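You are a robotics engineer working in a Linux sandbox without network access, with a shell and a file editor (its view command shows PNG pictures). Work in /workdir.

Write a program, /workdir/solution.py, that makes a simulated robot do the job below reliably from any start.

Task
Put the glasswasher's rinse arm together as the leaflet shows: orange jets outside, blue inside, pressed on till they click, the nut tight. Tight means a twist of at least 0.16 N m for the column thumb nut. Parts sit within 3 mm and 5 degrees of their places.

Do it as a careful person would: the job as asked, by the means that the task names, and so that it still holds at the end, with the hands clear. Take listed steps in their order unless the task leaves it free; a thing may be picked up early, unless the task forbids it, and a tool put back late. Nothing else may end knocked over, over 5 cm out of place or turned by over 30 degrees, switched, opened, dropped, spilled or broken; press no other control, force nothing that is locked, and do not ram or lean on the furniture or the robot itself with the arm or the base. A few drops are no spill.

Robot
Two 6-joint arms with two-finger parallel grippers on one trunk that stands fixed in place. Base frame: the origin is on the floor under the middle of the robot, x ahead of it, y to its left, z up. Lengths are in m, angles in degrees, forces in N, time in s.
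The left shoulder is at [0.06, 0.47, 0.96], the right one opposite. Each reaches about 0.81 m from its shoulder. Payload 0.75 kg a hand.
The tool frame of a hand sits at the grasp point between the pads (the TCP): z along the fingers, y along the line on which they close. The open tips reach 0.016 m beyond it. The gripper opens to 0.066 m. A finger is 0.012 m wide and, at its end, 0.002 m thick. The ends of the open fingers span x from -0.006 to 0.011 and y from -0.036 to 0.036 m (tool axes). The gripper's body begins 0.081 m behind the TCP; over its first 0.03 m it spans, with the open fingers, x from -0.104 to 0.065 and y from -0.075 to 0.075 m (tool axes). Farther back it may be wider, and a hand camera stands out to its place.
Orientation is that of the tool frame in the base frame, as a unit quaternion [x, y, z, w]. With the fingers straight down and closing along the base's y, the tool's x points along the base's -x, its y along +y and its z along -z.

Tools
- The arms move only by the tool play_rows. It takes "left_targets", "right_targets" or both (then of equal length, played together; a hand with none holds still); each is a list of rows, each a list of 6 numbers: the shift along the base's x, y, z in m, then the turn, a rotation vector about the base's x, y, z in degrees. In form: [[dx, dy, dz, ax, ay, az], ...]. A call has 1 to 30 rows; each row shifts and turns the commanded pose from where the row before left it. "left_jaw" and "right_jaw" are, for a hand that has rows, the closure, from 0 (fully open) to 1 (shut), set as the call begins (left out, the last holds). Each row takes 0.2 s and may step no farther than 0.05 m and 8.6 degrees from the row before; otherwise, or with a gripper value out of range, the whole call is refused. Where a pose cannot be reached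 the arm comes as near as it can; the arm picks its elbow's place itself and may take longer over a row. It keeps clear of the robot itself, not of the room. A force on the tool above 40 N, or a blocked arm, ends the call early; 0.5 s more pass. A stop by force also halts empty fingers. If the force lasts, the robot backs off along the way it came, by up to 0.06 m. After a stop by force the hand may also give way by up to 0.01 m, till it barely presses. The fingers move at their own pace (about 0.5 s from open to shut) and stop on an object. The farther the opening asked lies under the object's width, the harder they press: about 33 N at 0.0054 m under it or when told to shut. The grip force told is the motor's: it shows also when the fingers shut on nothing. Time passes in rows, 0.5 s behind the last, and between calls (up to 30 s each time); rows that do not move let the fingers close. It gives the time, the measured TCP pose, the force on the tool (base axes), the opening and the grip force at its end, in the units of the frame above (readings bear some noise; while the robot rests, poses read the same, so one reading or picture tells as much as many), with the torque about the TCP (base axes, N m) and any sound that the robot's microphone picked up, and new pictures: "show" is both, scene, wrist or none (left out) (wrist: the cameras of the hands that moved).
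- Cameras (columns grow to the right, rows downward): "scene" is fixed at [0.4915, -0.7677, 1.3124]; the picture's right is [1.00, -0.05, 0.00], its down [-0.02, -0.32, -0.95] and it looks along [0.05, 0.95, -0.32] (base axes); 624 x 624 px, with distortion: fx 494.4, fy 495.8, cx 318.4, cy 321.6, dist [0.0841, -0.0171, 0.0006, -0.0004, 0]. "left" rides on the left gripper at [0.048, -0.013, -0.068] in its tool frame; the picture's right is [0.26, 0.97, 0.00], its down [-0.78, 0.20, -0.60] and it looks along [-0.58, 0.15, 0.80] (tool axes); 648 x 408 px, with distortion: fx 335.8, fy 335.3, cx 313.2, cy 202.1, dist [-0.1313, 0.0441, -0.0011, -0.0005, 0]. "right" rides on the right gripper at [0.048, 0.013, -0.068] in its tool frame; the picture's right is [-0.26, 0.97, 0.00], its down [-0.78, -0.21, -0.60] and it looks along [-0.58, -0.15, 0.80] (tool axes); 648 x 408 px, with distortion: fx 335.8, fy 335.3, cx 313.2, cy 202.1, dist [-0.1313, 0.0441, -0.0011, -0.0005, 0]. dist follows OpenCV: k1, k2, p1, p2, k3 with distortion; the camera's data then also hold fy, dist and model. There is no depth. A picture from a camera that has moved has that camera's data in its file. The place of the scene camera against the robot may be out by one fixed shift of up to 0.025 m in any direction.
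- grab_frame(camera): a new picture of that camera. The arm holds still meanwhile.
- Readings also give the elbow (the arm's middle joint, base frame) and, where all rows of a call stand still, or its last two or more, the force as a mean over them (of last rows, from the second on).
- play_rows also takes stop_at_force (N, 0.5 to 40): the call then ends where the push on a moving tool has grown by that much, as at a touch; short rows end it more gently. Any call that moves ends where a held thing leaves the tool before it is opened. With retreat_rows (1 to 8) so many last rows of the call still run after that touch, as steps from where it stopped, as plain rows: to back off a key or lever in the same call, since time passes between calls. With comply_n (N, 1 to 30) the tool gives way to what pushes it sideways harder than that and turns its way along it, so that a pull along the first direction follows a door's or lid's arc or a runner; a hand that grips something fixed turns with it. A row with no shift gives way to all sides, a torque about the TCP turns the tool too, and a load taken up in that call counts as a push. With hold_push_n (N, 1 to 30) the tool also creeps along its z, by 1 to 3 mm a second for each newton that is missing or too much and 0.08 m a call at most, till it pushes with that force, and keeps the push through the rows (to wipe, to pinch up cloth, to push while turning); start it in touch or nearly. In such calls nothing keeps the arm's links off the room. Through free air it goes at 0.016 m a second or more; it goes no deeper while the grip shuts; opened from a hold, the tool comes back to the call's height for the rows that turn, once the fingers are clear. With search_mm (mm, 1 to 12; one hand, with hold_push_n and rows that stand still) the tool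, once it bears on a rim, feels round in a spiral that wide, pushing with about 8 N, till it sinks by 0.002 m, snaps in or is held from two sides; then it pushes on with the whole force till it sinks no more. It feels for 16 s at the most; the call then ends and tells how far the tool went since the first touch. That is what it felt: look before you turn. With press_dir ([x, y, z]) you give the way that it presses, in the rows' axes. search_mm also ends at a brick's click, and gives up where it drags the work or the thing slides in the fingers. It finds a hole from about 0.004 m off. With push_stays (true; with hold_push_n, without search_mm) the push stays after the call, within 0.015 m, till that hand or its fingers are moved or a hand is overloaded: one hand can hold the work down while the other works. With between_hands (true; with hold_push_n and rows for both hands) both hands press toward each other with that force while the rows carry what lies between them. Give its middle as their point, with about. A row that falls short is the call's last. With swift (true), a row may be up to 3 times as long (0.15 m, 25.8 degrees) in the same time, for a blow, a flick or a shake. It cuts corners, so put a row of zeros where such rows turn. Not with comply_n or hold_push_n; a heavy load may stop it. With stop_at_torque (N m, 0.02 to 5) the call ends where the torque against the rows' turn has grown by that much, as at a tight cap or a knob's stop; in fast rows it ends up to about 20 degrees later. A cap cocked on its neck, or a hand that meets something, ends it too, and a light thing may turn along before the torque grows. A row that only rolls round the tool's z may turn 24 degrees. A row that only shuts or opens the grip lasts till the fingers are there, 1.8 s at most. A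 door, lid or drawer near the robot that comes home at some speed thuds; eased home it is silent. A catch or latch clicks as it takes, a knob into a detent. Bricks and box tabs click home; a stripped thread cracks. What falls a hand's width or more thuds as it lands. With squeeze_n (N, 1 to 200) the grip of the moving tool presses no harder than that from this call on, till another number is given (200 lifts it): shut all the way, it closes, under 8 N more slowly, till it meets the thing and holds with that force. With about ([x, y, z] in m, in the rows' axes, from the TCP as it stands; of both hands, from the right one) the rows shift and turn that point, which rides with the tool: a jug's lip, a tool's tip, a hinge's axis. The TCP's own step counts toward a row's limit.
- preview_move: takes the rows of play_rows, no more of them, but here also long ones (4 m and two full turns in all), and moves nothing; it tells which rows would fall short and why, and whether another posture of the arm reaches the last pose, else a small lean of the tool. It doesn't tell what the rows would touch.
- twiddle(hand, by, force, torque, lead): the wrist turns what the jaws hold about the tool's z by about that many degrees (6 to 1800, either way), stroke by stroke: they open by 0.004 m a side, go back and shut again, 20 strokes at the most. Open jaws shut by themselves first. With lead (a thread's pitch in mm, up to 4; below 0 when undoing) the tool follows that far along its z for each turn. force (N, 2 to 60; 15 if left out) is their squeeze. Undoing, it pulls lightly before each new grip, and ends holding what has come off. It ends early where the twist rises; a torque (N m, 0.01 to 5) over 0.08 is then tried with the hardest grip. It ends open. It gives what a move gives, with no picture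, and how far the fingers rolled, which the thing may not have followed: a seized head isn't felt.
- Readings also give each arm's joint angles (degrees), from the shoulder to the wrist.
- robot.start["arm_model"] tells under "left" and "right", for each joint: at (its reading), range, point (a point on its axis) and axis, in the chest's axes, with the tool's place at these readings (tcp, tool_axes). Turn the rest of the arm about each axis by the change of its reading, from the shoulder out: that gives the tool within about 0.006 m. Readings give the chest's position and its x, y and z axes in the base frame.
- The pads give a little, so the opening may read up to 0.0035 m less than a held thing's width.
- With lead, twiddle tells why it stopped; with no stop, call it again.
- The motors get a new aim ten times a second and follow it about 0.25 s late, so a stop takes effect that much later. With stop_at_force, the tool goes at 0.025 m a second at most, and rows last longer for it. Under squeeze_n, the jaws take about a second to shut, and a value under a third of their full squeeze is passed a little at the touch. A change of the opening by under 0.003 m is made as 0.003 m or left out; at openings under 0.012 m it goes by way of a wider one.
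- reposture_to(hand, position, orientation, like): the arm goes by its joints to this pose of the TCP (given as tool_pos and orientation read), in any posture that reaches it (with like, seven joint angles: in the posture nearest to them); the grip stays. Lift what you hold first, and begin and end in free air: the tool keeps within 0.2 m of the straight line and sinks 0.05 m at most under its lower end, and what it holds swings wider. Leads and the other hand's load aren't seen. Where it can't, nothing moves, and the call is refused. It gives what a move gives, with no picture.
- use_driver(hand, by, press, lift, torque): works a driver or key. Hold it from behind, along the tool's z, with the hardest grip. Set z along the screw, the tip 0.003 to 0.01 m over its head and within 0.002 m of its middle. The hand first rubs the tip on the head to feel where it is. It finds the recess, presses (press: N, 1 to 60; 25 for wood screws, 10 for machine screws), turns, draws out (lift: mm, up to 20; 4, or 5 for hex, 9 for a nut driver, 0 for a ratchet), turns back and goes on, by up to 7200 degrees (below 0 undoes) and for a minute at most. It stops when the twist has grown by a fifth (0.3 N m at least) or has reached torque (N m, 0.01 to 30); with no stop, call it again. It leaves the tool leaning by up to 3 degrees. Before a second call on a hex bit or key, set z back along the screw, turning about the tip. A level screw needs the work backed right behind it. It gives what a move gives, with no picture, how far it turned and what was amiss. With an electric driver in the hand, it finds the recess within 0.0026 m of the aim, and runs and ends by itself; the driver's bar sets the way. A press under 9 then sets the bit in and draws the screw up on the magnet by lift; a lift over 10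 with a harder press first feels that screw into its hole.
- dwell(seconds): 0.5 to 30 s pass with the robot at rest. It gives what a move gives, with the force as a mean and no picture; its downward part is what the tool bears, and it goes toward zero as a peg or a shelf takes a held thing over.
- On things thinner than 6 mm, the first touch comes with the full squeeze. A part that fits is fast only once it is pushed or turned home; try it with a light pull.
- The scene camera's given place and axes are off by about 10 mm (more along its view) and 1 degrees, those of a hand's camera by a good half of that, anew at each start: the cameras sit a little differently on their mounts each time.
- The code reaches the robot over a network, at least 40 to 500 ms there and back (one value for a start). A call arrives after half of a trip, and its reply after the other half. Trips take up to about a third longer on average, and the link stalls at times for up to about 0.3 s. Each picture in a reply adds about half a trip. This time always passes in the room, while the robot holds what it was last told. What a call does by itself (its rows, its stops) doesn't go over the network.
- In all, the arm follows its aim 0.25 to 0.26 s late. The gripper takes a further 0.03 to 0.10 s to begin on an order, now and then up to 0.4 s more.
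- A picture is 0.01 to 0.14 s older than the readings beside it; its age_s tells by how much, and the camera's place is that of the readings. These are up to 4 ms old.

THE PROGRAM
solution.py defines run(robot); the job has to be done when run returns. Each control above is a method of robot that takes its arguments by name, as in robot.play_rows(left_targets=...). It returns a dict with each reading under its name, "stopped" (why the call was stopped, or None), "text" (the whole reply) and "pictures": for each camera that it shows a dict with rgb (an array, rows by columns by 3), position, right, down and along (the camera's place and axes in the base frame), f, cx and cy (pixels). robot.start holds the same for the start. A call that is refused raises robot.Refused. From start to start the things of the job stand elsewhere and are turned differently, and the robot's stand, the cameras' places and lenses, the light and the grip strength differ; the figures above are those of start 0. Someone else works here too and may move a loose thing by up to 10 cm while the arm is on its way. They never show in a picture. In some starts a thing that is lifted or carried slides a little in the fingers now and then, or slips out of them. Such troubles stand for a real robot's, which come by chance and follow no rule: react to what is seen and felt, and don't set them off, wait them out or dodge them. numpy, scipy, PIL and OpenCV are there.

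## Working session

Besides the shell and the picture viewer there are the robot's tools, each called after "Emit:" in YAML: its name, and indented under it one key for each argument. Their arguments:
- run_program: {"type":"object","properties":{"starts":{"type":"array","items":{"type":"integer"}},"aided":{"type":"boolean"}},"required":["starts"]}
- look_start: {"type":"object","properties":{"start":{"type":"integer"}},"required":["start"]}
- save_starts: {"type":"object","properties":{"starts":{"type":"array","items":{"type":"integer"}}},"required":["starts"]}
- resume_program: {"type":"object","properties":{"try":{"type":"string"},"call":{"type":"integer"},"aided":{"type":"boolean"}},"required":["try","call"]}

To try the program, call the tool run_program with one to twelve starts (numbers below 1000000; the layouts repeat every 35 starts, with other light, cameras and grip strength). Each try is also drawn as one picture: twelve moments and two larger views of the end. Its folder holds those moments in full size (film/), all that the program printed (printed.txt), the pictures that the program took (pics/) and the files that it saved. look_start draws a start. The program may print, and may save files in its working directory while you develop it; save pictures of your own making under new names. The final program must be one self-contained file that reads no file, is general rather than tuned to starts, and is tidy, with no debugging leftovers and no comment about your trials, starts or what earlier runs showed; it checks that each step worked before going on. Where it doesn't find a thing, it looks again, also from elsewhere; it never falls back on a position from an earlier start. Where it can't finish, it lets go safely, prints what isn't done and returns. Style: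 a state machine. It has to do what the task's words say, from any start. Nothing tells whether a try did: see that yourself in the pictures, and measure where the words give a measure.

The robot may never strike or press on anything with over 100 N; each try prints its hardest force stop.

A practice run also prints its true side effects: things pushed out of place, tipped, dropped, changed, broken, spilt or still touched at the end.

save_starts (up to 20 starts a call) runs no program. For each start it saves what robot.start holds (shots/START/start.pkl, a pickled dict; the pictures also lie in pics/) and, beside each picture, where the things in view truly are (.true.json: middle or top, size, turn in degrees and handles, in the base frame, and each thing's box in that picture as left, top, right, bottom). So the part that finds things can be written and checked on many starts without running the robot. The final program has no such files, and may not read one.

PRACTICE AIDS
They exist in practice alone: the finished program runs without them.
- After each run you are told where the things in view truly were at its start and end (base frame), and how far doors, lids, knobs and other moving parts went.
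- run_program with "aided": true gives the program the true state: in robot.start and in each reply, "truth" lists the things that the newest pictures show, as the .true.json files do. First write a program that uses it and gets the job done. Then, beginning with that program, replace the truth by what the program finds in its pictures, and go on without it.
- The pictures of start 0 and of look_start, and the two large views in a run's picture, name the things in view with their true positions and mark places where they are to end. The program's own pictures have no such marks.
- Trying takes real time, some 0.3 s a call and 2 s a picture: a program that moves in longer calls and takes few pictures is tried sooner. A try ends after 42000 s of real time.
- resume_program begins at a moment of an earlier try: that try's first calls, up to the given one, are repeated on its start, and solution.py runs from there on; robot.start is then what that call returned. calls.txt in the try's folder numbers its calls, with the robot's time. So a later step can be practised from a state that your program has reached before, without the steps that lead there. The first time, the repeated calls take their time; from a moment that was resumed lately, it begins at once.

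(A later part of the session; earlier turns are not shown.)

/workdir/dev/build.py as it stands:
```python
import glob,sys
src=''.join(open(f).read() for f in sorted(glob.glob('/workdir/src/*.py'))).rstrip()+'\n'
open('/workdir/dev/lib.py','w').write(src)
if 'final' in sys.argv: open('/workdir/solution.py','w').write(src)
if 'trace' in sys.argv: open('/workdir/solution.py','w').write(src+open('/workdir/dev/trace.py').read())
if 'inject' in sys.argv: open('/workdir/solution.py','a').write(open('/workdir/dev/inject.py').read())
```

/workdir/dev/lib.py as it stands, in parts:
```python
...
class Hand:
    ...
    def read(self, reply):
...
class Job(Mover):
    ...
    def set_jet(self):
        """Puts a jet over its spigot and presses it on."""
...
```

View /workdir/dev/m.png

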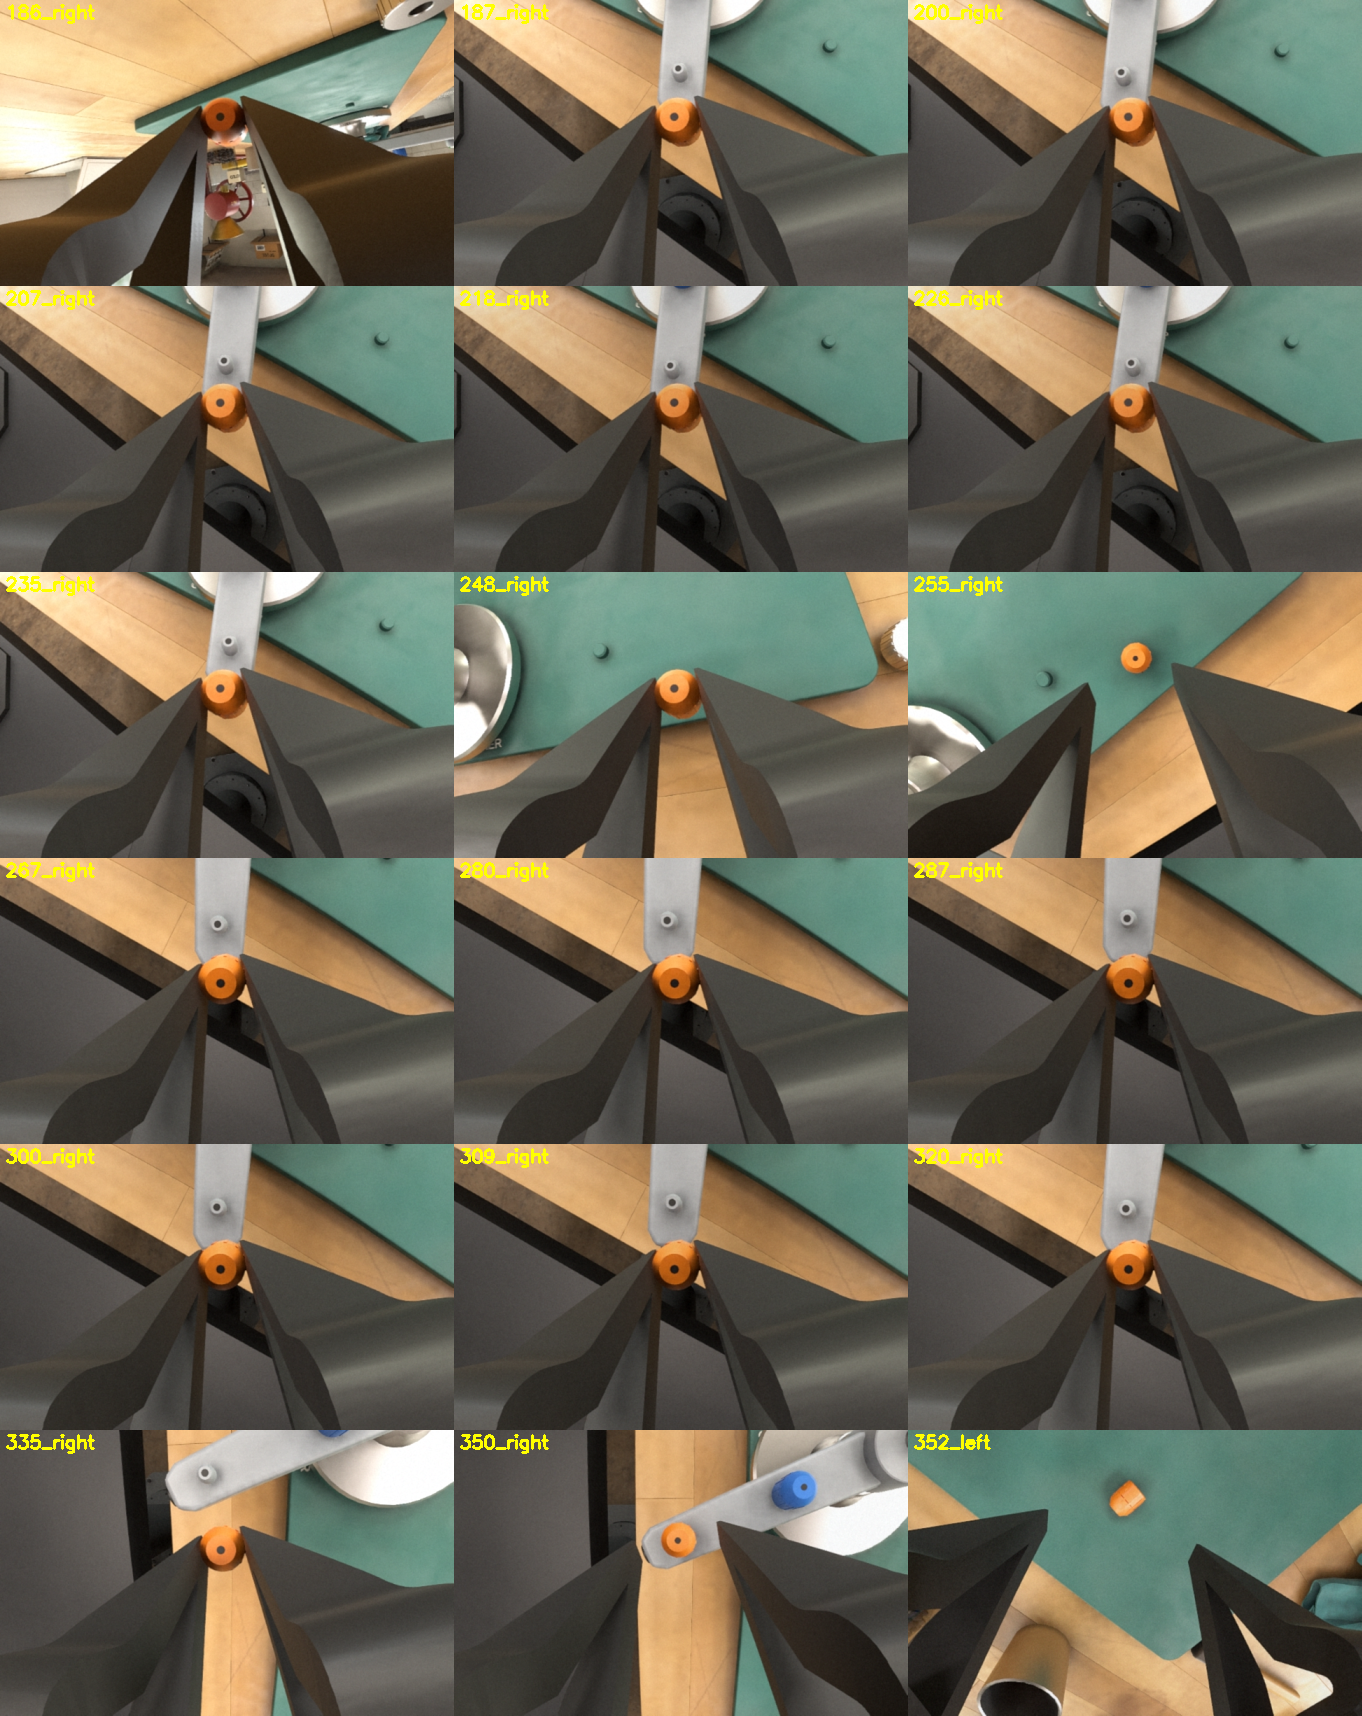

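```bash
cd /workdir && cp solution.py final_030.py
python dev/build.py trace && cat dev/tr.py dev/lg.sh
```

```text
"""tr.py RUN from to : per call, hand pose reading and truth of the mounted things"""
import pickle,sys,re,numpy as np
def load(d):
    out=[]
    with open(f'runs/{d}/log.pkl','rb') as f:
        while True:
            try:
                x=pickle.load(f)
                if 'refused' not in x[2]: out.append(x)
            except EOFError: return out
d=sys.argv[1]; L=load(d); txt=open(f'runs/{d}/log.txt').read()
want=sys.argv[4].split(',') if len(sys.argv)>4 else ['column','arm','jet']
for n in range(int(sys.argv[2]),int(sys.argv[3])+1):
    r=L[n][2]; m=re.search(rf'^  {n} \d+s ([lr] \w+) +r\d+ (\[.*?\] F\[.*?\] w\S+)',txt,re.M)
    ts=[t for t in r.get('truth') or [] if any(t['name'].endswith(w) for w in want) and (t['centre'][2]>0.935 or 'all' in want)]
    print(n,m and m.group(1),m and m.group(2),r.get('heard') or '','|',*[f"{t['name'].split()[-1]}({t['centre'][0]*1000:.0f},{t['centre'][1]*1000:.0f},{t['centre'][2]*1000:.0f} t{t['tilt']})" for t in ts])
#!/bin/bash
# lg.sh RUN from to : condensed log
cut -c1-190 runs/$1/log.txt | awk -v a=${2:-0} -v b=${3:-99999} '/^  [0-9]+ [0-9]+s /{n=$1} n>=a && n<=b' | grep -v -E "^  [0-9]+ [0-9]+s [lr] (travel|park|set_jaws|release|take_command|recover|settle|glide|relax|survey) .* w[0-9.]+ *$" | awk '{ if ($4=="roll") printf "%s:%s ", $(NF-2), $NF; else print }'
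```

Emit:
run_program:
  starts: [727]
  aided: true

```text
start 727: the program ran to its end; ended at 894 s after 492 calls; force stops 1, the hardest at 40 N; side effects: none; picture: runs/031_start727/film.png
truly, at the start (base frame, m): rinse column middle [0.354, 0.142, 0.96], turned -136.0 degrees; bearing ring middle [0.429, 0.396, 0.918], turned 85.0 degrees; rinse arm middle [0.587, 0.266, 0.925], turned 96.0 degrees; thrust collar middle [0.62, 0.069, 0.905], turned -15.0 degrees; rinse jet middle [0.502, -0.166, 0.908], turned -52.0 degrees; rinse jet middle [0.424, 0.325, 0.92], turned 96.0 degrees; rinse jet middle [0.497, -0.001, 0.92], turned -34.0 degrees; rinse jet middle [0.518, 0.295, 0.92], turned -28.0 degrees; column thumb nut middle [0.363, -0.174, 0.907], turned -51.0 degrees; rinse parts board middle [0.47, 0.14, 0.909], turned -90.0 degrees; cup of grounds middle [0.67, 0.33, 0.933], turned -90.0 degrees
truly, at the end (base frame, m): rinse column middle [0.403, 0.139, 0.96], turned -140.0 degrees; rinse arm middle [0.402, 0.14, 0.973], turned 39.0 degrees; rinse jet middle [0.305, 0.062, 0.988], turned 162.0 degrees; rinse jet middle [0.352, 0.099, 0.988], turned -158.0 degrees; rinse jet middle [0.453, 0.18, 0.988], turned 161.0 degrees; rinse jet middle [0.5, 0.218, 0.988], turned -166.0 degrees; column thumb nut middle [0.403, 0.139, 1.004], turned 26.0 degrees; teal t-shirt middle [0.398, 0.584, 0.932], its own corners (two of the hem, then the upper outer ends) [[0.319, 0.579, 0.901], [0.391, 0.589, 0.901], [0.448, 0.486, 0.901], [0.343, 0.661, 0.901]], the middle of its top edge [0.482, 0.562, 0.905], 20% lying open; bench brush middle [0.55, 0.52, 0.907], turned -82.0 degrees; cupping bowl middle [0.58, 0.71, 0.931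], turned -90.0 degrees
truly, parts that move: grinder crank turns from 0 (shut) to 360 (open) degrees: -0 at the start, -0 to -0 on the way, -0 at the end; print key slides from 0 (shut) to 3 (open) mm: -0 at the start, -0 to -0 on the way, -0 at the end; label printer cover turns from 0 (shut) to 95 (open) degrees: -0 at the start, -0 to -0 on the way, -0 at the end
Setback: the orange jet would not go over its spigot.
Setback: a jet has not clicked.
Setback: the left hand's move ended early (stopped in row 4 (left hand): the force on the tool passed its limit at 40 N (the readings are from after the stop); the commanded pose is now the measured one).
The rinse arm is put together.
```

```bash
cd /workdir && cp final_030.py solution.py && grep -n "^==\|!!" runs/031_start727/log.txt | awk '{printf "%s | ", $0} END{print ""}' | cut -c1-4500; grep -m1 calib runs/031_start727/log.txt
```

```text
1:== survey  t=0 cpu=0 | 30:== choose  t=26 cpu=39 | 31:== stand_column column t=26 cpu=39 | 48:== stand_column column t=77 cpu=40 | 51:== choose column t=78 cpu=41 | 52:== look_closely white ring t=78 cpu=41 | 55:== pick white ring t=82 cpu=41 | 67:== carry white ring t=91 cpu=42 | 69:== thread_on white ring t=91 cpu=42 | 88:== verify white ring t=111 cpu=42 | 91:== choose white ring t=111 cpu=42 | 92:== look_closely rinse arm t=111 cpu=42 | 95:== pick rinse arm t=114 cpu=43 | 109:== carry rinse arm t=130 cpu=48 | 111:== thread_on rinse arm t=130 cpu=48 | 138:== verify rinse arm t=164 cpu=50 | 141:== choose rinse arm t=164 cpu=50 | 142:== look_closely blue jet t=164 cpu=50 | 146:== pick blue jet t=173 cpu=51 | 161:== carry blue jet t=188 cpu=51 | 163:== set_jet blue jet t=188 cpu=51 | 186:== verify blue jet t=213 cpu=52 | 189:== choose blue jet t=213 cpu=52 | 190:== look_closely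 blue jet t=213 cpu=52 | 194:== pick blue jet t=222 cpu=53 | 213:== carry blue jet t=252 cpu=59 | 215:== lay_down blue jet t=252 cpu=59 | 224:== look_closely blue jet t=263 cpu=59 | 227:== pick blue jet t=269 cpu=60 | 243:== carry blue jet t=285 cpu=60 | 245:== set_jet blue jet t=285 cpu=60 | 261:== verify blue jet t=302 cpu=61 | 264:== choose blue jet t=302 cpu=61 | 265:== look_closely orange jet t=302 cpu=61 | 269:== pick orange jet t=314 cpu=62 | 285:== carry orange jet t=329 cpu=63 | 287:== set_jet orange jet t=329 cpu=63 | 369:!! SETBACK the orange jet would not go over its spigot | 370:== recover orange jet t=399 cpu=65 | 373:== carry orange jet t=401 cpu=65 | 375:== set_jet orange jet t=401 cpu=65 | 399:== verify orange jet t=424 cpu=66 | 402:== choose orange jet t=424 cpu=66 | 403:== look_closely orange jet t=424 cpu=66 | 407:== pick orange jet t=434 cpu=67 | 422:== carry orange jet t=454 cpu=73 | 424:== lay_down orange jet t=454 cpu=73 | 433:== look_closely orange jet t=464 cpu=74 | 436:== pick orange jet t=470 cpu=74 | 453:== carry orange jet t=487 cpu=75 | 455:== set_jet orange jet t=487 cpu=75 | 476:== verify orange jet t=510 cpu=75 | 479:== choose orange jet t=510 cpu=75 | 480:== press_home orange jet t=510 cpu=75 | 520:!! SETBACK a jet has not clicked | 521:== recover orange jet t=555 cpu=76 | 530:== choose orange jet t=564 cpu=76 | 531:== verify orange jet t=564 cpu=76 | 536:== choose orange jet t=571 cpu=77 | 537:== verify orange jet t=571 cpu=77 | 541:== choose orange jet t=574 cpu=77 | 542:== press_home orange jet t=574 cpu=77 | 581:== choose orange jet t=618 cpu=78 | 582:== verify orange jet t=618 cpu=78 | 587:== choose orange jet t=624 cpu=78 | 588:== verify orange jet t=624 cpu=78 | 592:== choose orange jet t=628 cpu=79 | 593:== look_closely red collar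 t=628 cpu=79 | 596:== pick red collar t=631 cpu=79 | 610:!! SETBACK the left hand's move ended early (stopped in row 4 (left hand): the force on the tool passed its limit at 40 N (the readings are from after the stop); the commanded pose is now the measured one) | 611:== recover red collar t=648 cpu=79 | 614:== carry red collar t=651 cpu=79 | 616:== thread_on red collar t=651 cpu=79 | 630:== verify red collar t=664 cpu=80 | 633:== choose red collar t=664 cpu=80 | 634:== look_closely thumb nut t=664 cpu=80 | 638:== pick thumb nut t=671 cpu=81 | 650:== carry thumb nut t=684 cpu=84 | 652:== lay_down thumb nut t=684 cpu=84 | 661:== look_closely thumb nut t=694 cpu=84 | 665:== pick thumb nut t=703 cpu=85 | 680:== carry thumb nut t=717 cpu=86 | 682:== set_nut thumb nut t=717 cpu=86 | 698:== screw_nut thumb nut t=735 cpu=86 | 808:== verify thumb nut t=885 cpu=88 | 811:== choose thumb nut t=885 cpu=88 | 812:== inspect thumb nut t=885 cpu=88 | 820:== finish thumb nut t=888 cpu=89 | 
calib (1.3432790809565522, 711) [0.5 0.1 -0.0 -2.6 0.2 -2.0 -0.1 2.7 1.0 3.3 2.0 -8.2 -0.2 -0.1 0.6] [-1.4 0.0 0.5 3.3 0.8 -2.0 0.1 -2.7 2.9 -2.7 -2.2 4.3 -0.4 0.1 -0.8]
```

```bash
cd /workdir && sed -n '285,400p' runs/031_start727/log.txt | cut -c1-200; echo ......; sed -n '593,613p' runs/031_start727/log.txt | cut -c1-200
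```

```text
== carry orange jet t=329 cpu=63
     PLACE right cost 2.8 hold p-45 at [311 50 988] yaw -136 pitch -45 open 32 q[73 19 88 -37 35 -130] seat -0.125
== set_jet orange jet t=329 cpu=63
  152 335s r travel    r22 [279.8 19.1 1020.0] F[5 17 -0] w14.5   
     held [4.7 0.0 12.2] p-44.7 ay0.1 taken [5.2 0.0 12.6] p-44.6 s0.80 n40 [288.3 27.4 1014.6] t0.4   TRUE [291 29 1011] y-151 t1
     assembly True [401.0 138.4 912.1] t0.1 [401.0 138.3 912.1] y44.4 s0.64 n88   TRUE [403 139 960] y-140 t0   TRUE [403 139 973] y45 t0
     spigot -0.125 [0.3 0.1] - - - [311.7 50.8 988.1] d[0.0 -0.1 -0.0]
  153 336s r glide     r3 [302.5 40.1 1015.6] F[-4 -12 -1] w14.5   
  154 338s r glide     r2 [302.5 43.0 1009.7] F[0 2 7] w14.5   
  155 339s r settle    r2 [303.5 42.4 1009.2] F[1 2 5] w14.5   
  156 340s r settle    r2 [302.5 41.3 1006.6] F[-2 -7 1] w14.5   
  157 341s r settle    r2 [302.5 41.3 1006.4] F[-1 -4 3] w14.5   
  158 342s r settle    r2 [303.2 42.9 1007.6] F[-1 0 5] w14.5   
     settled [0.3 0.9 -0.3]
  159 343s r glide     r2 [303.8 43.2 1000.1] F[0 2 6] w14.5   
  160 344s r glide     r2 [303.8 43.3 999.0] F[-3 -6 4] w14.5   
     lowered [1.1 1.2 5.9] of [5.8 1.8 -2.2 -6.2 -10.2]
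  161 345s r glide     r2 [302.9 42.8 1008.2] F[2 1 -7] w14.5   
  162 347s r travel    r5 [281.0 20.7 1017.5] F[3 15 -0] w14.5   
     held [4.7 0.0 12.2] p-44.7 ay0.1 taken [5.2 0.0 12.6] p-44.6 s0.79 n40 [289.6 29.0 1012.3] t1.0   TRUE [293 31 1009] y-151 t1
     assembly True [401.7 138.8 911.6] t0.2 [402.0 138.9 911.6] y43.9 s0.64 n104   TRUE [403 139 960] y-140 t0   TRUE [404 140 973] y44 t0
     spigot -0.125 [0.1 -0.6] - - - [312.2 52.2 987.7] d[0.2 0.0 0.1]
  163 349s r glide     r3 [303.2 42.6 1013.1] F[-5 -12 -2] w14.5   
  164 350s r glide     r2 [303.7 44.2 1008.2] F[-1 -2 4] w14.5   
  165 351s r settle    r2 [303.5 44.3 1007.8] F[1 1 4] w14.5   
  166 352s r settle    r2 [303.2 43.5 1006.4] F[2 5 4] w14.5   
     settled [-0.1 -0.0 -1.3]
  167 354s r glide     r2 [303.3 44.1 1002.9] F[0 2 5] w14.5   
     lowered [0.1 0.5 10.1] of [5.8 1.8 -2.2 -6.2 -10.2]
  168 355s r glide     r1 [302.6 43.1 1010.1] F[1 1 -8] w14.5   
  169 356s r travel    r5 [279.3 22.9 1020.5] F[4 15 -1] w14.5   
     held [4.7 0.0 12.2] p-44.7 ay0.1 taken [5.2 0.0 12.6] p-44.6 s0.81 n40 [288.0 31.3 1015.4] t1.4   TRUE [291 33 1012] y-151 t1
     assembly True [401.8 139.1 911.6] t0.2 [402.0 139.2 911.6] y44.1 s0.64 n94   TRUE [403 139 960] y-140 t0   TRUE [404 140 973] y44 t0
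     spigot -0.125 [0.1 -0.6] - - - [312.4 52.3 987.7] d[0.2 0.0 0.1]
  170 358s r glide     r3 [304.6 41.3 1015.7] F[-5 -13 -2] w14.5   
  171 359s r glide     r2 [305.9 45.3 1013.3] F[-3 -9 1] w14.5   
  172 360s r settle    r2 [305.4 46.4 1013.9] F[1 2 5] w14.5   
  173 362s r settle    r2 [303.4 46.4 1012.3] F[0 1 3] w14.5   
  174 363s r settle    r2 [303.5 43.4 1008.0] F[-1 -3 2] w14.5   
  175 364s r settle    r2 [305.4 43.1 1007.5] F[1 3 5] w14.5   
     settled [0.7 -0.6 -0.1]
  176 365s r glide     r2 [304.6 43.9 1000.6] F[1 2 6] w14.5   
  177 366s r glide     r2 [305.1 44.6 999.6] F[1 2 9] w14.5   
     lowered [0.4 1.1 6.9] of [5.8 1.8 -2.2 -6.2 -10.2]
  178 367s r glide     r2 [304.3 44.1 1008.5] F[0 1 -7] w14.5   
  179 369s r travel    r5 [280.1 22.8 1017.5] F[4 14 -1] w14.5   
     held [4.7 0.0 12.2] p-44.7 ay0.1 taken [5.2 0.0 12.6] p-44.6 s0.80 n40 [288.7 31.1 1012.4] t1.0   TRUE [292 33 1009] y-151 t1
     assembly True [402.1 139.2 911.6] t0.0 [402.2 139.2 911.6] y43.8 s0.60 n92   TRUE [403 139 960] y-140 t0   TRUE [404 140 973] y44 t0
     spigot -0.125 [0.3 -0.3] - - - [312.0 52.7 987.6] d[0.1 -0.0 0.0]
  180 371s r glide     r3 [301.6 43.2 1015.2] F[-5 -13 -1] w14.5   
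  181 372s r glide     r2 [302.3 44.0 1009.6] F[0 3 6] w14.5   
     settled [0.6 -0.1 2.2]
  182 373s r glide     r3 [303.2 44.0 1000.8] F[0 1 5] w14.5   
  183 374s r glide     r2 [302.3 45.2 999.7] F[-0 2 7] w14.5   
     lowered [0.6 1.2 7.2] of [5.8 1.8 -2.2 -6.2 -10.2]
  184 376s r glide     r2 [301.8 45.6 1009.0] F[1 1 -7] w14.5   
  185 377s r travel    r5 [279.5 22.4 1020.8] F[4 16 0] w14.5   
     held [4.7 0.0 12.2] p-44.7 ay0.1 taken [5.2 0.0 12.6] p-44.6 s0.79 n40 [288.1 30.8 1015.7] t1.4   TRUE [291 33 1012] y-151 t1
     assembly True [401.5 139.2 911.7] t0.3 [401.8 139.4 911.7] y43.4 s0.67 n105   TRUE [403 139 960] y-140 t0   TRUE [404 140 973] y43 t0
     spigot -0.125 [-0.1 -0.7] - - - [311.1 53.7 987.8] d[0.2 0.1 0.1]
  186 379s r glide     r3 [301.8 45.4 1015.1] F[-4 -12 -3] w14.5   
  187 380s r glide     r2 [303.2 47.0 1009.9] F[-0 2 5] w14.5   
  188 381s r settle    r2 [303.5 46.2 1008.3] F[1 4 4] w14.5   
  189 382s r settle    r2 [303.3 45.9 1006.9] F[2 5 4] w14.5   
  190 384s r settle    r2 [303.2 45.9 1006.6] F[1 3 3] w14.5   
  191 385s r settle    r2 [301.6 46.8 1006.0] F[2 5 3] w14.5   
     settled [-0.6 0.5 -1.7]
  192 386s r glide     r2 [301.9 47.5 1001.7] F[0 2 6] w14.5   
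  193 387s r glide     r2 [302.0 48.6 999.6] F[-0 4 7] w14.5   
     lowered [-0.2 2.3 6.7] of [5.8 1.8 -2.2 -6.2 -10.2]
  194 388s r glide     r2 [302.5 48.2 1009.8] F[1 -0 -7] w14.5   
  195 390s r travel    r5 [279.9 25.6 1019.2] F[4 16 -1] w14.5   
     held [4.7 0.0 12.2] p-44.7 ay0.1 taken [5.2 0.0 12.6] p-44.6 s0.79 n40 [288.5 34.0 1014.0] t1.1   TRUE [291 36 1010] y-151 t1
     assembly True [401.6 139.3 911.7] t0.2 [401.7 139.5 911.7] y42.9 s0.62 n91   TRUE [403 139 960] y-140 t0   TRUE [404 140 973] y43 t0
     spigot -0.125 [0.0 -0.5] - - - [310.4 54.4 987.8] d[0.1 0.1 0.1]
  196 392s r glide     r3 [301.9 43.6 1015.5] F[-4 -13 -2] w14.5   
  197 393s r glide     r2 [303.3 44.2 1009.1] F[-1 1 4] w14.5   
  198 394s r settle    r2 [301.4 44.8 1007.1] F[0 -2 2] w14.5   
     settled [-0.0 0.3 -0.5]
  199 395s r glide     r2 [299.3 46.8 1002.0] F[0 2 6] w14.5   
  200 396s r glide     r2 [298.8 46.7 998.5] F[-2 -0 5] w14.5   
  201 398s r glide     r2 [298.0 47.1 997.9] F[-2 -2 7] w14.5   
     lowered [-3.5 2.8 5.2] of [5.8 1.8 -2.2 -6.2 -10.2]
  202 399s r glide     r2 [301.3 43.7 1010.2] F[0 1 -8] w14.5   
!! SETBACK the orange jet would not go over its spigot
== recover orange jet t=399 cpu=65
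  203 400s r draw_off  r2 [301.9 44.2 1041.9] F[1 -0 -7] w14.5   
  204 401s r take_command r0 [301.8 44.1 1042.9] F[1 1 -8] w14.5   
== carry orange jet t=401 cpu=65
     PLACE right cost 2.7 hold p-45 at [311 50 988] yaw 179 pitch -45 open 32 q[81 39 55 -48 79 -92] seat -0.125
== set_jet orange jet t=401 cpu=65
  205 403s r travel    r9 [268.6 50.8 1023.4] F[-2 -21 -6] w14.5   
     held [4.6 0.0 12.3] p-45.1 ay0.1 taken [5.2 0.0 12.6] p-44.6 s0.77 n40 [280.6 50.6 1017.9] t0.6   TRUE [283 52 1014] y164 t1
     assembly True [400.9 138.5 912.9] t0.4 [401.5 138.4 912.9] y42.6 s0.71 n296   TRUE [403 139 960] y-140 t0   TRUE [404 139 973] y43 t0
     spigot -0.125 [-0.2 0.2] [-0.3 -1.1] - - [309.2 53.8 989.5] d[-0.3 0.0 0.6]
  206 405s r glide     r3 [297.4 53.6 1016.6] F[-4 -16 -2] w14.5   
  207 406s r glide     r2 [296.4 54.8 1009.3] F[1 2 5] w14.5   
  208 408s r settle    r2 [296.3 53.2 1004.1] F[2 9 4] w14.5   
  209 409s r settle    r2 [296.3 53.2 1004.1] F[-0 -8 -2] w14.5   
  210 410s r settle    r2 [296.4 53.4 1005.7] F[-2 -15 -5] w14.5   
  211 411s r settle    r2 [296.7 54.4 1009.3] F[-1 -14 -4] w14.5   
     settled [-0.1 0.7 -0.1]
  212 412s r glide     r2 [296.1 53.8 999.4] F[2 16 3] w14.5   
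  213 413s r glide     r1 [296.2 52.9 997.0] F[-0 3 5] w14.5   
  214 414s r glide     r1 [296.4 53.1 993.1] F[-0 3 5] w14.5   
  215 415s r glide     r1 [296.1 53.4 991.4] F[-0 4 7] w14.5   
  216 416s r glide     r2 [295.4 54.3 990.0] F[-1 1 10] w14.5   
     lowered [-1.4 0.7 -4.5] of [5.8 1.8 -2.2 -6.2 -10.2]
  217 418s r press     r3 [295.0 54.4 989.7] F[1 5 12] w14.5   
  218 419s r press     r3 [294.2 53.8 988.2] F[-1 -6 14] w14.5   
  219 420s r press     r3 [293.3 53.8 986.6] F[-0 -8 14] w14.5  snap 
  220 421s r glide     r1 [293.4 55.3 988.2] F[-5 -18 8] w14.5   
  221 422s r let_go    r3 [293.0 55.2 986.3] F[-0 -7 -1] w31.6   
  222 424s r release   r4 [293.1 56.0 1013.3] F[-1 -7 -5] w31.6   
== verify orange jet t=424 cpu=66
     assembly True [400.9 138.1 913.3] t0.5 [401.6 138.3 913.3] y40.4 s0.75 n383   TRUE [403 140 960] y-139 t0   TRUE [404 140 973] y41 t0
......
== look_closely red collar t=628 cpu=79
  331 631s l travel    r13 [587.1 80.8 977.1] F[2 -1 6] w65.8   
     find red collar True [617.1 66.0 904.5] t0.0 h0 s0.80 c0.72   TRUE [620 69 905] y-15 t180
== pick red collar t=631 cpu=79
     PICK left cost 15.9 hold p38 at [617 66 905] yaw -15 pitch 37 open 35 q[-41 52 42 22 53 -31] seat None room 0
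  332 638s l travel    r26 [594.2 73.7 951.6] F[20 -18 1] w34.8   
     near [616.5 66.0 904.4] t0.0 d [-0.6 -0.0 -0.2 -0.0 0.0 0.0] s0.75 n77   TRUE [620 69 905] y-15 t180
  333 639s l glide     r3 [611.0 67.3 925.2] F[-13 11 0] w34.8   
     settled [0.1 -0.2 -1.4]
  334 640s l glide     r2 [613.1 68.2 918.6] F[11 -10 8] w34.8   
  335 641s l settle    r2 [613.2 68.2 918.6] F[14 -12 6] w34.8   
  336 642s l settle    r2 [612.9 68.6 918.6] F[14 -11 3] w35.1   
  337 644s l settle    r2 [612.2 69.6 918.8] F[2 -0 -0] w35.4   
     settled [1.3 2.1 1.1]
  338 645s l set_jaws  r3 [611.4 69.9 919.0] F[3 -0 2] w24.9   
  339 646s l glide     r1 [607.0 65.8 924.8] F[-4 4 -4] w24.9   
  340 648s l glide     r6 [602.8 70.4 932.0] F[-13 11 1] w24.9 stopped in row 4 (left hand): the force on the tool passed its limit at 40 N (the readings are from after the stop); the commanded pose i
!! SETBACK the left hand's move ended early (stopped in row 4 (left hand): the force on the tool passed its limit at 40 N (the readings are from after the stop); the commanded pose is now the measured
== recover red collar t=648 cpu=79
  341 650s l draw_off  r6 [592.4 78.1 1113.7] F[14 -13 4] w24.9   
  342 651s l take_command r0 [591.5 77.9 1108.7] F[18 -16 6] w24.9   
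```

```bash
cd /workdir && python dev/tr.py 031_start727 153 220 arm,jet | grep -v "travel" | sed -E 's/jet\((3[4-9]|4)[0-9,]+ t[0-9]+\)//g; s/ w14.5//' | cut -c1-140
```

```text
153 r glide [302.5 40.1 1015.6] F[-4 -12 -1]  | arm(403,139,973 t0) jet(314,50,1007 t2)  
154 r glide [302.5 43.0 1009.7] F[0 2 7]  | arm(403,139,973 t0) jet(314,53,1001 t2)  
155 r settle [303.5 42.4 1009.2] F[1 2 5]  | arm(403,139,973 t0) jet(315,53,1001 t2)  
156 r settle [302.5 41.3 1006.6] F[-2 -7 1]  | arm(403,139,973 t0) jet(314,51,998 t1)  
157 r settle [302.5 41.3 1006.4] F[-1 -4 3]  | arm(403,139,973 t0) jet(314,51,998 t1)  
158 r settle [303.2 42.9 1007.6] F[-1 0 5]  | arm(403,139,973 t0) jet(315,53,999 t2)  
159 r glide [303.8 43.2 1000.1] F[0 2 6]  | arm(403,139,974 t3) jet(316,53,992 t2)  
160 r glide [303.8 43.3 999.0] F[-3 -6 4]  | arm(403,139,974 t3) jet(316,54,991 t2)  
161 r glide [302.9 42.8 1008.2] F[2 1 -7]  | arm(404,140,973 t0) jet(314,53,999 t1)  
163 r glide [303.2 42.6 1013.1] F[-5 -12 -2]  | arm(404,140,973 t0) jet(315,53,1005 t1)  
164 r glide [303.7 44.2 1008.2] F[-1 -2 4]  | arm(404,140,973 t0) jet(315,54,1000 t1)  
165 r settle [303.5 44.3 1007.8] F[1 1 4]  | arm(404,140,973 t0) jet(315,54,999 t1)  
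166 r settle [303.2 43.5 1006.4] F[2 5 4]  | arm(404,140,973 t0) jet(315,54,998 t1)  
167 r glide [303.3 44.1 1002.9] F[0 2 5]  | arm(404,140,974 t1) jet(315,54,994 t2)  
168 r glide [302.6 43.1 1010.1] F[1 1 -8]  | arm(404,140,973 t0) jet(314,53,1001 t1)  
170 r glide [304.6 41.3 1015.7] F[-5 -13 -2]  | arm(404,140,973 t0) jet(316,52,1007 t2)  
171 r glide [305.9 45.3 1013.3] F[-3 -9 1]  | arm(404,140,973 t0) jet(318,55,1005 t2)  
172 r settle [305.4 46.4 1013.9] F[1 2 5]  | arm(404,140,973 t0) jet(317,57,1005 t2)  
173 r settle [303.4 46.4 1012.3] F[0 1 3]  | arm(404,140,973 t0) jet(315,57,1004 t2)  
174 r settle [303.5 43.4 1008.0] F[-1 -3 2]  | arm(404,140,973 t0) jet(315,53,999 t1)  
175 r settle [305.4 43.1 1007.5] F[1 3 5]  | arm(404,140,973 t0) jet(317,53,999 t1)  
176 r glide [304.6 43.9 1000.6] F[1 2 6]  | arm(403,139,974 t3) jet(316,54,992 t1)  
177 r glide [305.1 44.6 999.6] F[1 2 9]  | arm(403,139,974 t3) jet(317,55,991 t2)  
178 r glide [304.3 44.1 1008.5] F[0 1 -7]  | arm(404,140,973 t0) jet(316,54,1000 t1)  
180 r glide [301.6 43.2 1015.2] F[-5 -13 -1]  | arm(404,140,973 t0) jet(313,54,1007 t1)  
181 r glide [302.3 44.0 1009.6] F[0 3 6]  | arm(404,140,973 t0) jet(314,54,1001 t2)  
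182 r glide [303.2 44.0 1000.8] F[0 1 5]  | arm(403,139,974 t3) jet(315,54,992 t2)  
183 r glide [302.3 45.2 999.7] F[-0 2 7]  | arm(403,139,974 t3) jet(314,55,991 t2)  
184 r glide [301.8 45.6 1009.0] F[1 1 -7]  | arm(404,140,973 t0) jet(313,56,1000 t1)  
186 r glide [301.8 45.4 1015.1] F[-4 -12 -3]  | arm(404,140,973 t0) jet(313,56,1006 t1)  
187 r glide [303.2 47.0 1009.9] F[-0 2 5]  | arm(404,140,973 t0) jet(315,57,1001 t1)  
188 r settle [303.5 46.2 1008.3] F[1 4 4]  | arm(404,140,973 t0) jet(315,56,1000 t1)  
189 r settle [303.3 45.9 1006.9] F[2 5 4]  | arm(404,140,973 t0) jet(315,56,998 t1)  
190 r settle [303.2 45.9 1006.6] F[1 3 3]  | arm(404,140,973 t0) jet(315,56,998 t1)  
191 r settle [301.6 46.8 1006.0] F[2 5 3]  | arm(404,140,973 t0) jet(313,57,997 t1)  
192 r glide [301.9 47.5 1001.7] F[0 2 6]  | arm(403,139,974 t2) jet(314,58,993 t1)  
193 r glide [302.0 48.6 999.6] F[-0 4 7]  | arm(403,139,974 t3) jet(314,59,991 t2)  
194 r glide [302.5 48.2 1009.8] F[1 -0 -7]  | arm(404,140,973 t0) jet(314,58,1001 t1)  
196 r glide [301.9 43.6 1015.5] F[-4 -13 -2]  | arm(404,140,973 t0) jet(313,54,1007 t1)  
197 r glide [303.3 44.2 1009.1] F[-1 1 4]  | arm(404,140,973 t0) jet(315,54,1000 t2)  
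198 r settle [301.4 44.8 1007.1] F[0 -2 2]  | arm(404,140,973 t0) jet(313,55,998 t1)  
199 r glide [299.3 46.8 1002.0] F[0 2 6]  | arm(404,139,974 t2) jet(311,57,993 t2)  
200 r glide [298.8 46.7 998.5] F[-2 -0 5]  | arm(403,139,974 t3) jet(310,57,990 t2)  
201 r glide [298.0 47.1 997.9] F[-2 -2 7]  | arm(403,139,974 t4) jet(310,57,989 t2)  
202 r glide [301.3 43.7 1010.2] F[0 1 -8]  | arm(404,139,973 t0) jet(313,54,1001 t0)  
203 r draw_off [301.9 44.2 1041.9] F[1 -0 -7]  | arm(404,139,973 t0) jet(313,55,1033 t1)  
204 r take_command [301.8 44.1 1042.9] F[1 1 -8]  | arm(404,139,973 t0) jet(313,55,1034 t1)  
206 r glide [297.4 53.6 1016.6] F[-4 -16 -2]  | arm(404,139,973 t0) jet(312,55,1008 t1)  
207 r glide [296.4 54.8 1009.3] F[1 2 5]  | arm(404,139,973 t0) jet(312,56,1001 t1)  
208 r settle [296.3 53.2 1004.1] F[2 9 4]  | arm(404,139,973 t0) jet(311,55,995 t1)  
209 r settle [296.3 53.2 1004.1] F[-0 -8 -2]  | arm(404,139,973 t0) jet(311,55,995 t1)  
210 r settle [296.4 53.4 1005.7] F[-2 -15 -5]  | arm(404,139,973 t0) jet(311,54,997 t1)  
211 r settle [296.7 54.4 1009.3] F[-1 -14 -4]  | arm(404,139,973 t0) jet(312,55,1001 t2)  
212 r glide [296.1 53.8 999.4] F[2 16 3]  | arm(404,139,973 t0) jet(311,55,991 t1)  
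213 r glide [296.2 52.9 997.0] F[-0 3 5]  | arm(404,139,974 t0) jet(312,54,988 t1)  
214 r glide [296.4 53.1 993.1] F[-0 3 5]  | arm(403,139,974 t3) jet(312,54,984 t1)  
215 r glide [296.1 53.4 991.4] F[-0 4 7]  | arm(403,139,974 t3) jet(311,54,983 t2)  
216 r glide [295.4 54.3 990.0] F[-1 1 10]  | arm(403,139,974 t4) jet(311,55,982 t2)  
217 r press [295.0 54.4 989.7] F[1 5 12]  | arm(403,139,974 t4) jet(310,56,981 t2)  
218 r press [294.2 53.8 988.2] F[-1 -6 14]  | arm(403,139,975 t5) jet(309,55,980 t2)  
219 r press [293.3 53.8 986.6] F[-0 -8 14] snap | arm(402,139,976 t5) jet(309,55,978 t5)  
220 r glide [293.4 55.3 988.2] F[-5 -18 8]  | arm(403,139,974 t4) jet(309,56,980 t4)  
```

```bash
cd /workdir && python - <<'EOF'
import glob,re,collections
# how many approaches each set_jet state took in the traced runs
cnt=collections.Counter(); rows=[]
for f in sorted(glob.glob('runs/02[5689]_*/log.txt')+glob.glob('runs/031_*/log.txt')):
    t=open(f).read()
    for m in re.finditer(r'PLACE (\w+) cost \S+ hold p(-?\d+).*seat (\S+)\n== set_jet.*?\n((?:(?!^==).*\n)*)',t,re.M):
        lows=re.findall(r'lowered \[(\S+) (\S+) (\S+)\]',m.group(4)); sb='SETBACK' in m.group(4)
        cnt[(abs(float(m.group(3))),len(lows),sb)]+=1
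        if len(lows)>1: rows.append((f.split('/')[1],m.group(1),m.group(2),m.group(3),[l[2] for l in lows],sb))
for k in sorted(cnt): print(k,cnt[k])
for r in rows: print(*r)
EOF
```

```text
(0.065, 0, True) 4
(0.065, 1, False) 82
(0.065, 2, False) 4
(0.125, 0, True) 2
(0.125, 1, False) 84
(0.125, 1, True) 2
(0.125, 2, False) 2
(0.125, 6, True) 2
025_start389 right -52 0.065 ['5.0', '2.4'] False
026_start411 left -52 -0.065 ['6.9', '-0.5'] False
026_start412 right -37 -0.125 ['4.3', '6.0', '7.0', '4.2', '7.4', '6.3'] True
028_start711 right -53 -0.065 ['5.2', '-0.6'] False
029_start712 right -52 -0.125 ['2.4', '-2.0'] False
029_start714 right -52 0.125 ['-0.6', '-1.8'] False
029_start718 right -52 -0.065 ['7.6', '0.1'] False
031_start727 right -45 -0.125 ['5.9', '10.1', '6.9', '7.2', '6.7', '5.2'] True
```

```bash
cd /workdir && cat > dev/miss.py <<'EOF'
"""miss.py RUNS : true offset (outward, across) of a jet from its spigot just before each descent, and how far down it came"""
import pickle,sys,re,glob,numpy as np
def load(d):
    out=[]
    with open(f'{d}/log.pkl','rb') as f:
        while True:
            try:
                x=pickle.load(f)
                if 'refused' not in x[2]: out.append(x)
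            except EOFError: return out
rows=[]
for d in sorted(sum([glob.glob(f'runs/{a}_*') for a in sys.argv[1:]],[])):
    L=None; t=open(d+'/log.txt').read()
    for m in re.finditer(r'== set_jet.*?\n((?:(?!^==).*\n)*)',t,re.M):
        last=None; x=None; at=None
        for line in m.group(1).splitlines():
            a=re.match(r'  (\d+) \d+s',line)
            if a: last=int(a.group(1))
            if line.startswith('     spigot'): x=float(line.split()[1])
            if line.startswith('     settled'): at=last
            if line.startswith('     lowered'):
                L=L or load(d); T=L[at][2].get('truth') or []
                arm=[k for k in T if k['name']=='rinse arm']; js=[k for k in T if k['name']=='rinse jet' and k['centre'][2]>0.992]
                if not arm or not js: continue
                c=np.array(arm[0]['centre'][:2]); u=np.array([np.cos(np.radians(arm[0]['yaw'])),np.sin(np.radians(arm[0]['yaw']))])
                j=max(js,key=lambda k:k['centre'][2]); v=np.array(j['centre'][:2])-c; u*=np.sign(u@v)
                h=float(re.findall(r'\[\S+ \S+ (\S+)\]',line)[0])
                rows.append((d[5:],abs(x),(v@u-abs(x))*1000,(v@[-u[1],u[0]])*1000,j['centre'][2]*1000,h,h<8.8-abs(x)*62.8-2.2))
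for r in rows:
    if not r[6]: print('miss',r[0],r[1],'out %.1f across %.1f z %.0f read %.1f'%r[2:6])
for x in (0.065,0.125):
    g=np.array([r[2:5] for r in rows if r[1]==x and r[6]]); print(x,'hits',len(g),'mean',g.mean(0).round(2),'sd',g.std(0).round(2),'out range',np.percentile(g[:,0],[0,5,95,100]).round(1),'across',np.percentile(g[:,1],[0,5,95,100]).round(1))
EOF
python dev/miss.py 025 026 028 029 031
```

```text
miss 025_start384 0.125 out 0.5 across 2.6 z 1001 read -1.1
miss 025_start389 0.065 out -0.9 across 1.3 z 998 read 5.0
miss 025_start389 0.125 out 0.2 across 1.2 z 1001 read 1.3
miss 026_start411 0.065 out -0.0 across -0.6 z 999 read 6.9
miss 026_start412 0.125 out -1.5 across 0.5 z 996 read 4.3
miss 026_start412 0.125 out 0.2 across -0.6 z 999 read 6.0
miss 026_start412 0.125 out -0.8 across 1.1 z 998 read 7.0
miss 026_start412 0.125 out -0.1 across -2.0 z 1000 read 4.2
miss 026_start412 0.125 out -2.4 across -0.0 z 999 read 7.4
miss 026_start412 0.125 out 0.7 across 0.7 z 1003 read 6.3
miss 028_start710 0.125 out 1.6 across -0.1 z 1004 read 0.1
miss 028_start711 0.065 out 0.8 across 0.4 z 1003 read 5.2
miss 029_start712 0.125 out 0.0 across 0.6 z 1000 read 2.4
miss 029_start714 0.125 out -0.8 across -0.5 z 999 read -0.6
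miss 029_start718 0.065 out -0.0 across -0.6 z 1001 read 7.6
miss 031_start727 0.125 out -2.0 across -1.4 z 999 read 5.9
miss 031_start727 0.125 out -1.2 across 0.0 z 998 read 10.1
miss 031_start727 0.125 out -2.0 across 2.1 z 999 read 6.9
miss 031_start727 0.125 out -0.5 across -0.7 z 1001 read 7.2
miss 031_start727 0.125 out -1.8 across -1.4 z 997 read 6.7
miss 031_start727 0.125 out -0.5 across 0.1 z 998 read 5.2
0.065 hits 86 mean [3.40000e-01 6.00000e-02 1.00179e+03] sd [0.73 0.79 1.71] out range [-1.7 -0.9  1.5  1.7] across [-3.1 -1.1  1.2  1.7]
0.125 hits 85 mean [1.80000e-01 4.00000e-02 1.00033e+03] sd [0.65 0.99 1.86] out range [-1.2 -1.   1.2  1.7] across [-2.2 -1.7  1.5  2.7]
```

```bash
cd /workdir && for f in runs/02[589]_*/log.txt runs/031_*/log.txt; do n=$(grep -c "== press_home" $f); [ $n -gt 0 ] && echo -n "$(echo $f | cut -d/ -f2):$n "; done; echo; sed -n '480,581p' runs/031_start727/log.txt | grep -E "press|PAIR|near|let_go|SETBACK|set_jaws" | cut -c1-230; cat runs/02[5689]_*/log.txt runs/031_*/log.txt | grep "SETBACK" | cut -c1-90 | sed -E 's/(left|right) hand/X hand/; s/row [0-9]+/row N/' | sort | uniq -c | sort -rn
```

```text
025_start388:1 025_start394:1 025_start396:1 025_start398:1 025_start401:1 025_start407:1 028_start700:2 028_start701:1 028_start702:1 028_start703:1 028_start705:1 028_start708:1 028_start709:1 028_start710:1 029_start712:1 029_start713:1 029_start714:1 029_start715:1 029_start716:1 029_start717:1 029_start718:1 029_start719:2 029_start720:1 029_start721:1 029_start722:1 029_start723:1 031_start727:2 
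== press_home orange jet t=510 cpu=75
     PAIR ['right cost 1.2 hold p23 at [301 62 988] yaw 98 pitch 22 open 32 q[63 36 52 10 73 -36] seat None', 'left cost 0.9 hold p-15 at [498 215 988] yaw 173 pitch -15 open 32 q[-34 20 76 10 70 154] seat None']
     near [304.1 58.0 990.4] t0.0 d [3.4 -4.1 2.2 0.0 0.0 -0.0] s0.79 n60   TRUE [306 60 988] y161 t0
  273 528s r set_jaws  r3 [304.8 57.5 1000.2] F[10 20 5] w14.5   
     near [498.8 217.0 989.7] t0.0 d [0.6 1.5 1.4 0.0 0.0 -0.0] s0.83 n61   TRUE [500 219 990] y-160 t0
  280 542s l set_jaws  r3 [492.2 217.1 994.1] F[6 -3 1] w14.2   
  281 544s l press     r3 [492.5 217.5 992.3] F[-6 3 15] w14.2   
  281 544s r press     r3 [305.2 56.4 1001.8] F[-6 -9 5] w14.5   
  282 545s l press     r3 [491.9 218.0 992.3] F[-10 6 16] w14.2   
  282 545s r press     r3 [305.9 55.6 1001.5] F[-4 -6 11] w14.5   
  283 546s l press     r3 [492.0 217.9 992.1] F[-6 3 21] w14.2   
  283 546s r press     r3 [306.1 55.4 1001.4] F[2 2 20] w14.5   
  284 548s l press     r3 [492.0 218.1 991.6] F[2 -2 30] w14.2   
  284 548s r press     r3 [306.4 55.3 1001.4] F[-2 -3 19] w14.5   
  285 549s l press     r3 [492.0 218.2 991.2] F[-1 1 32] w14.2   
  285 549s r press     r3 [306.4 54.7 1000.0] F[-1 -2 22] w14.5   
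  286 550s l press     r3 [491.9 218.7 991.0] F[2 -1 37] w14.2   
  286 550s r press     r3 [306.6 54.7 1000.0] F[-1 -1 27] w14.5   
  287 552s l press     r3 [491.8 218.4 991.2] F[3 -3 19] w14.2   
  287 552s r press     r3 [306.7 55.0 1000.8] F[-5 -12 6] w14.5   
  288 553s l let_go    r3 [492.8 221.0 992.1] F[-6 4 -4] w32.2   
  288 553s r let_go    r3 [307.2 54.7 1003.5] F[-11 -19 -6] w32.5   
  289 554s r press_home r2 [309.1 55.0 1032.8] F[-10 -21 -8] w32.5   
  290 555s l press_home r2 [492.8 220.7 1018.0] F[4 -1 -6] w32.2   
!! SETBACK a jet has not clicked
== press_home orange jet t=574 cpu=77
     PAIR ['right cost 1.3 hold p23 at [304 58 988] yaw 39 pitch 22 open 32 q[70 34 55 -15 71 34] seat None', 'left cost 0.5 hold p-0 at [498 216 988] yaw -111 pitch -0 open 32 q[-31 32 56 3 92 82] seat None']
     near [304.3 58.5 989.5] t0.0 d [0.3 0.2 1.5 0.0 0.0 -0.0] s0.79 n60   TRUE [306 60 988] y164 t0
  312 595s r set_jaws  r3 [303.2 58.3 999.2] F[0 0 1] w14.8   
     near [498.4 216.4 990.4] t0.0 d [0.6 0.2 2.5 0.0 0.0 0.0] s0.83 n61   TRUE [500 218 989] y-161 t0
  320 608s l set_jaws  r3 [497.4 212.9 999.2] F[8 -4 1] w14.8   
  321 610s l press     r3 [497.0 213.9 997.5] F[10 -5 15] w14.8   
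  321 610s r press     r3 [304.4 57.9 1000.5] F[-5 -16 5] w14.8   
  322 611s l press     r3 [497.0 214.1 997.6] F[-3 2 13] w14.8   
  322 611s r press     r3 [304.2 58.1 1000.1] F[-3 -6 12] w14.8   
  323 612s l press     r3 [496.9 214.4 997.5] F[-3 2 17] w14.8  snap 
  323 612s r press     r3 [304.5 57.7 999.2] F[0 1 17] w14.8  snap 
  324 614s l press     r3 [496.7 214.4 997.5] F[-4 2 8] w14.8   
  324 614s r press     r3 [304.7 57.3 999.7] F[-2 -4 8] w14.8   
  325 616s l let_go    r3 [497.1 215.2 994.7] F[-5 2 -3] w31.9   
  325 616s r let_go    r3 [306.9 59.1 1005.9] F[-8 -20 -6] w31.6   
  326 617s r press_home r2 [307.9 61.4 1037.9] F[-8 -22 -9] w31.6   
  327 618s l press_home r2 [497.2 215.7 1023.7] F[-15 10 -7] w31.9   
     19 !! SETBACK the rinse arm is nowhere to be seen
      8 !! SETBACK the rinse arm slipped out of the X hand
      6 !! SETBACK a jet has not clicked
      4 !! SETBACK the blue jet is not where it was
      3 !! SETBACK the white ring slipped out of the X hand
      2 !! SETBACK the white ring is not where it was
      2 !! SETBACK the thumb nut slipped out of the X hand
      2 !! SETBACK the red collar slipped out of the X hand
      2 !! SETBACK the orange jet would not go over its spigot
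      2 !! SETBACK the orange jet slipped out of the X hand
      2 !! SETBACK the orange jet is not seen on its seat
      2 !! SETBACK the blue jet slipped out of the X hand
      2 !! SETBACK the X hand's move ended early (stopped in row N (left hand): the force on th
      2 !! SETBACK a pose is out of reach of the X hand
      1 !! SETBACK the white ring is nowhere to be seen
      1 !! SETBACK the thumb nut is not where it was
      1 !! SETBACK the rinse arm is not where it was
      1 !! SETBACK the rinse arm is not seen on its seat
      1 !! SETBACK the red collar is not where it was
      1 !! SETBACK the orange jet could not be gripped on its spigot
      1 !! SETBACK the fingers missed the orange jet
      1 !! SETBACK the X hand's move ended early (stopped in row N (right hand): the held thin
      1 !! SETBACK the X hand's move ended early (stopped in row N (right hand): the force on 
      1 !! SETBACK the X hand's move ended early (stopped in row N (left hand): the held thing 
      1 !! SETBACK the X hand's move ended early (stopped in row N (left hand): the force on t
```

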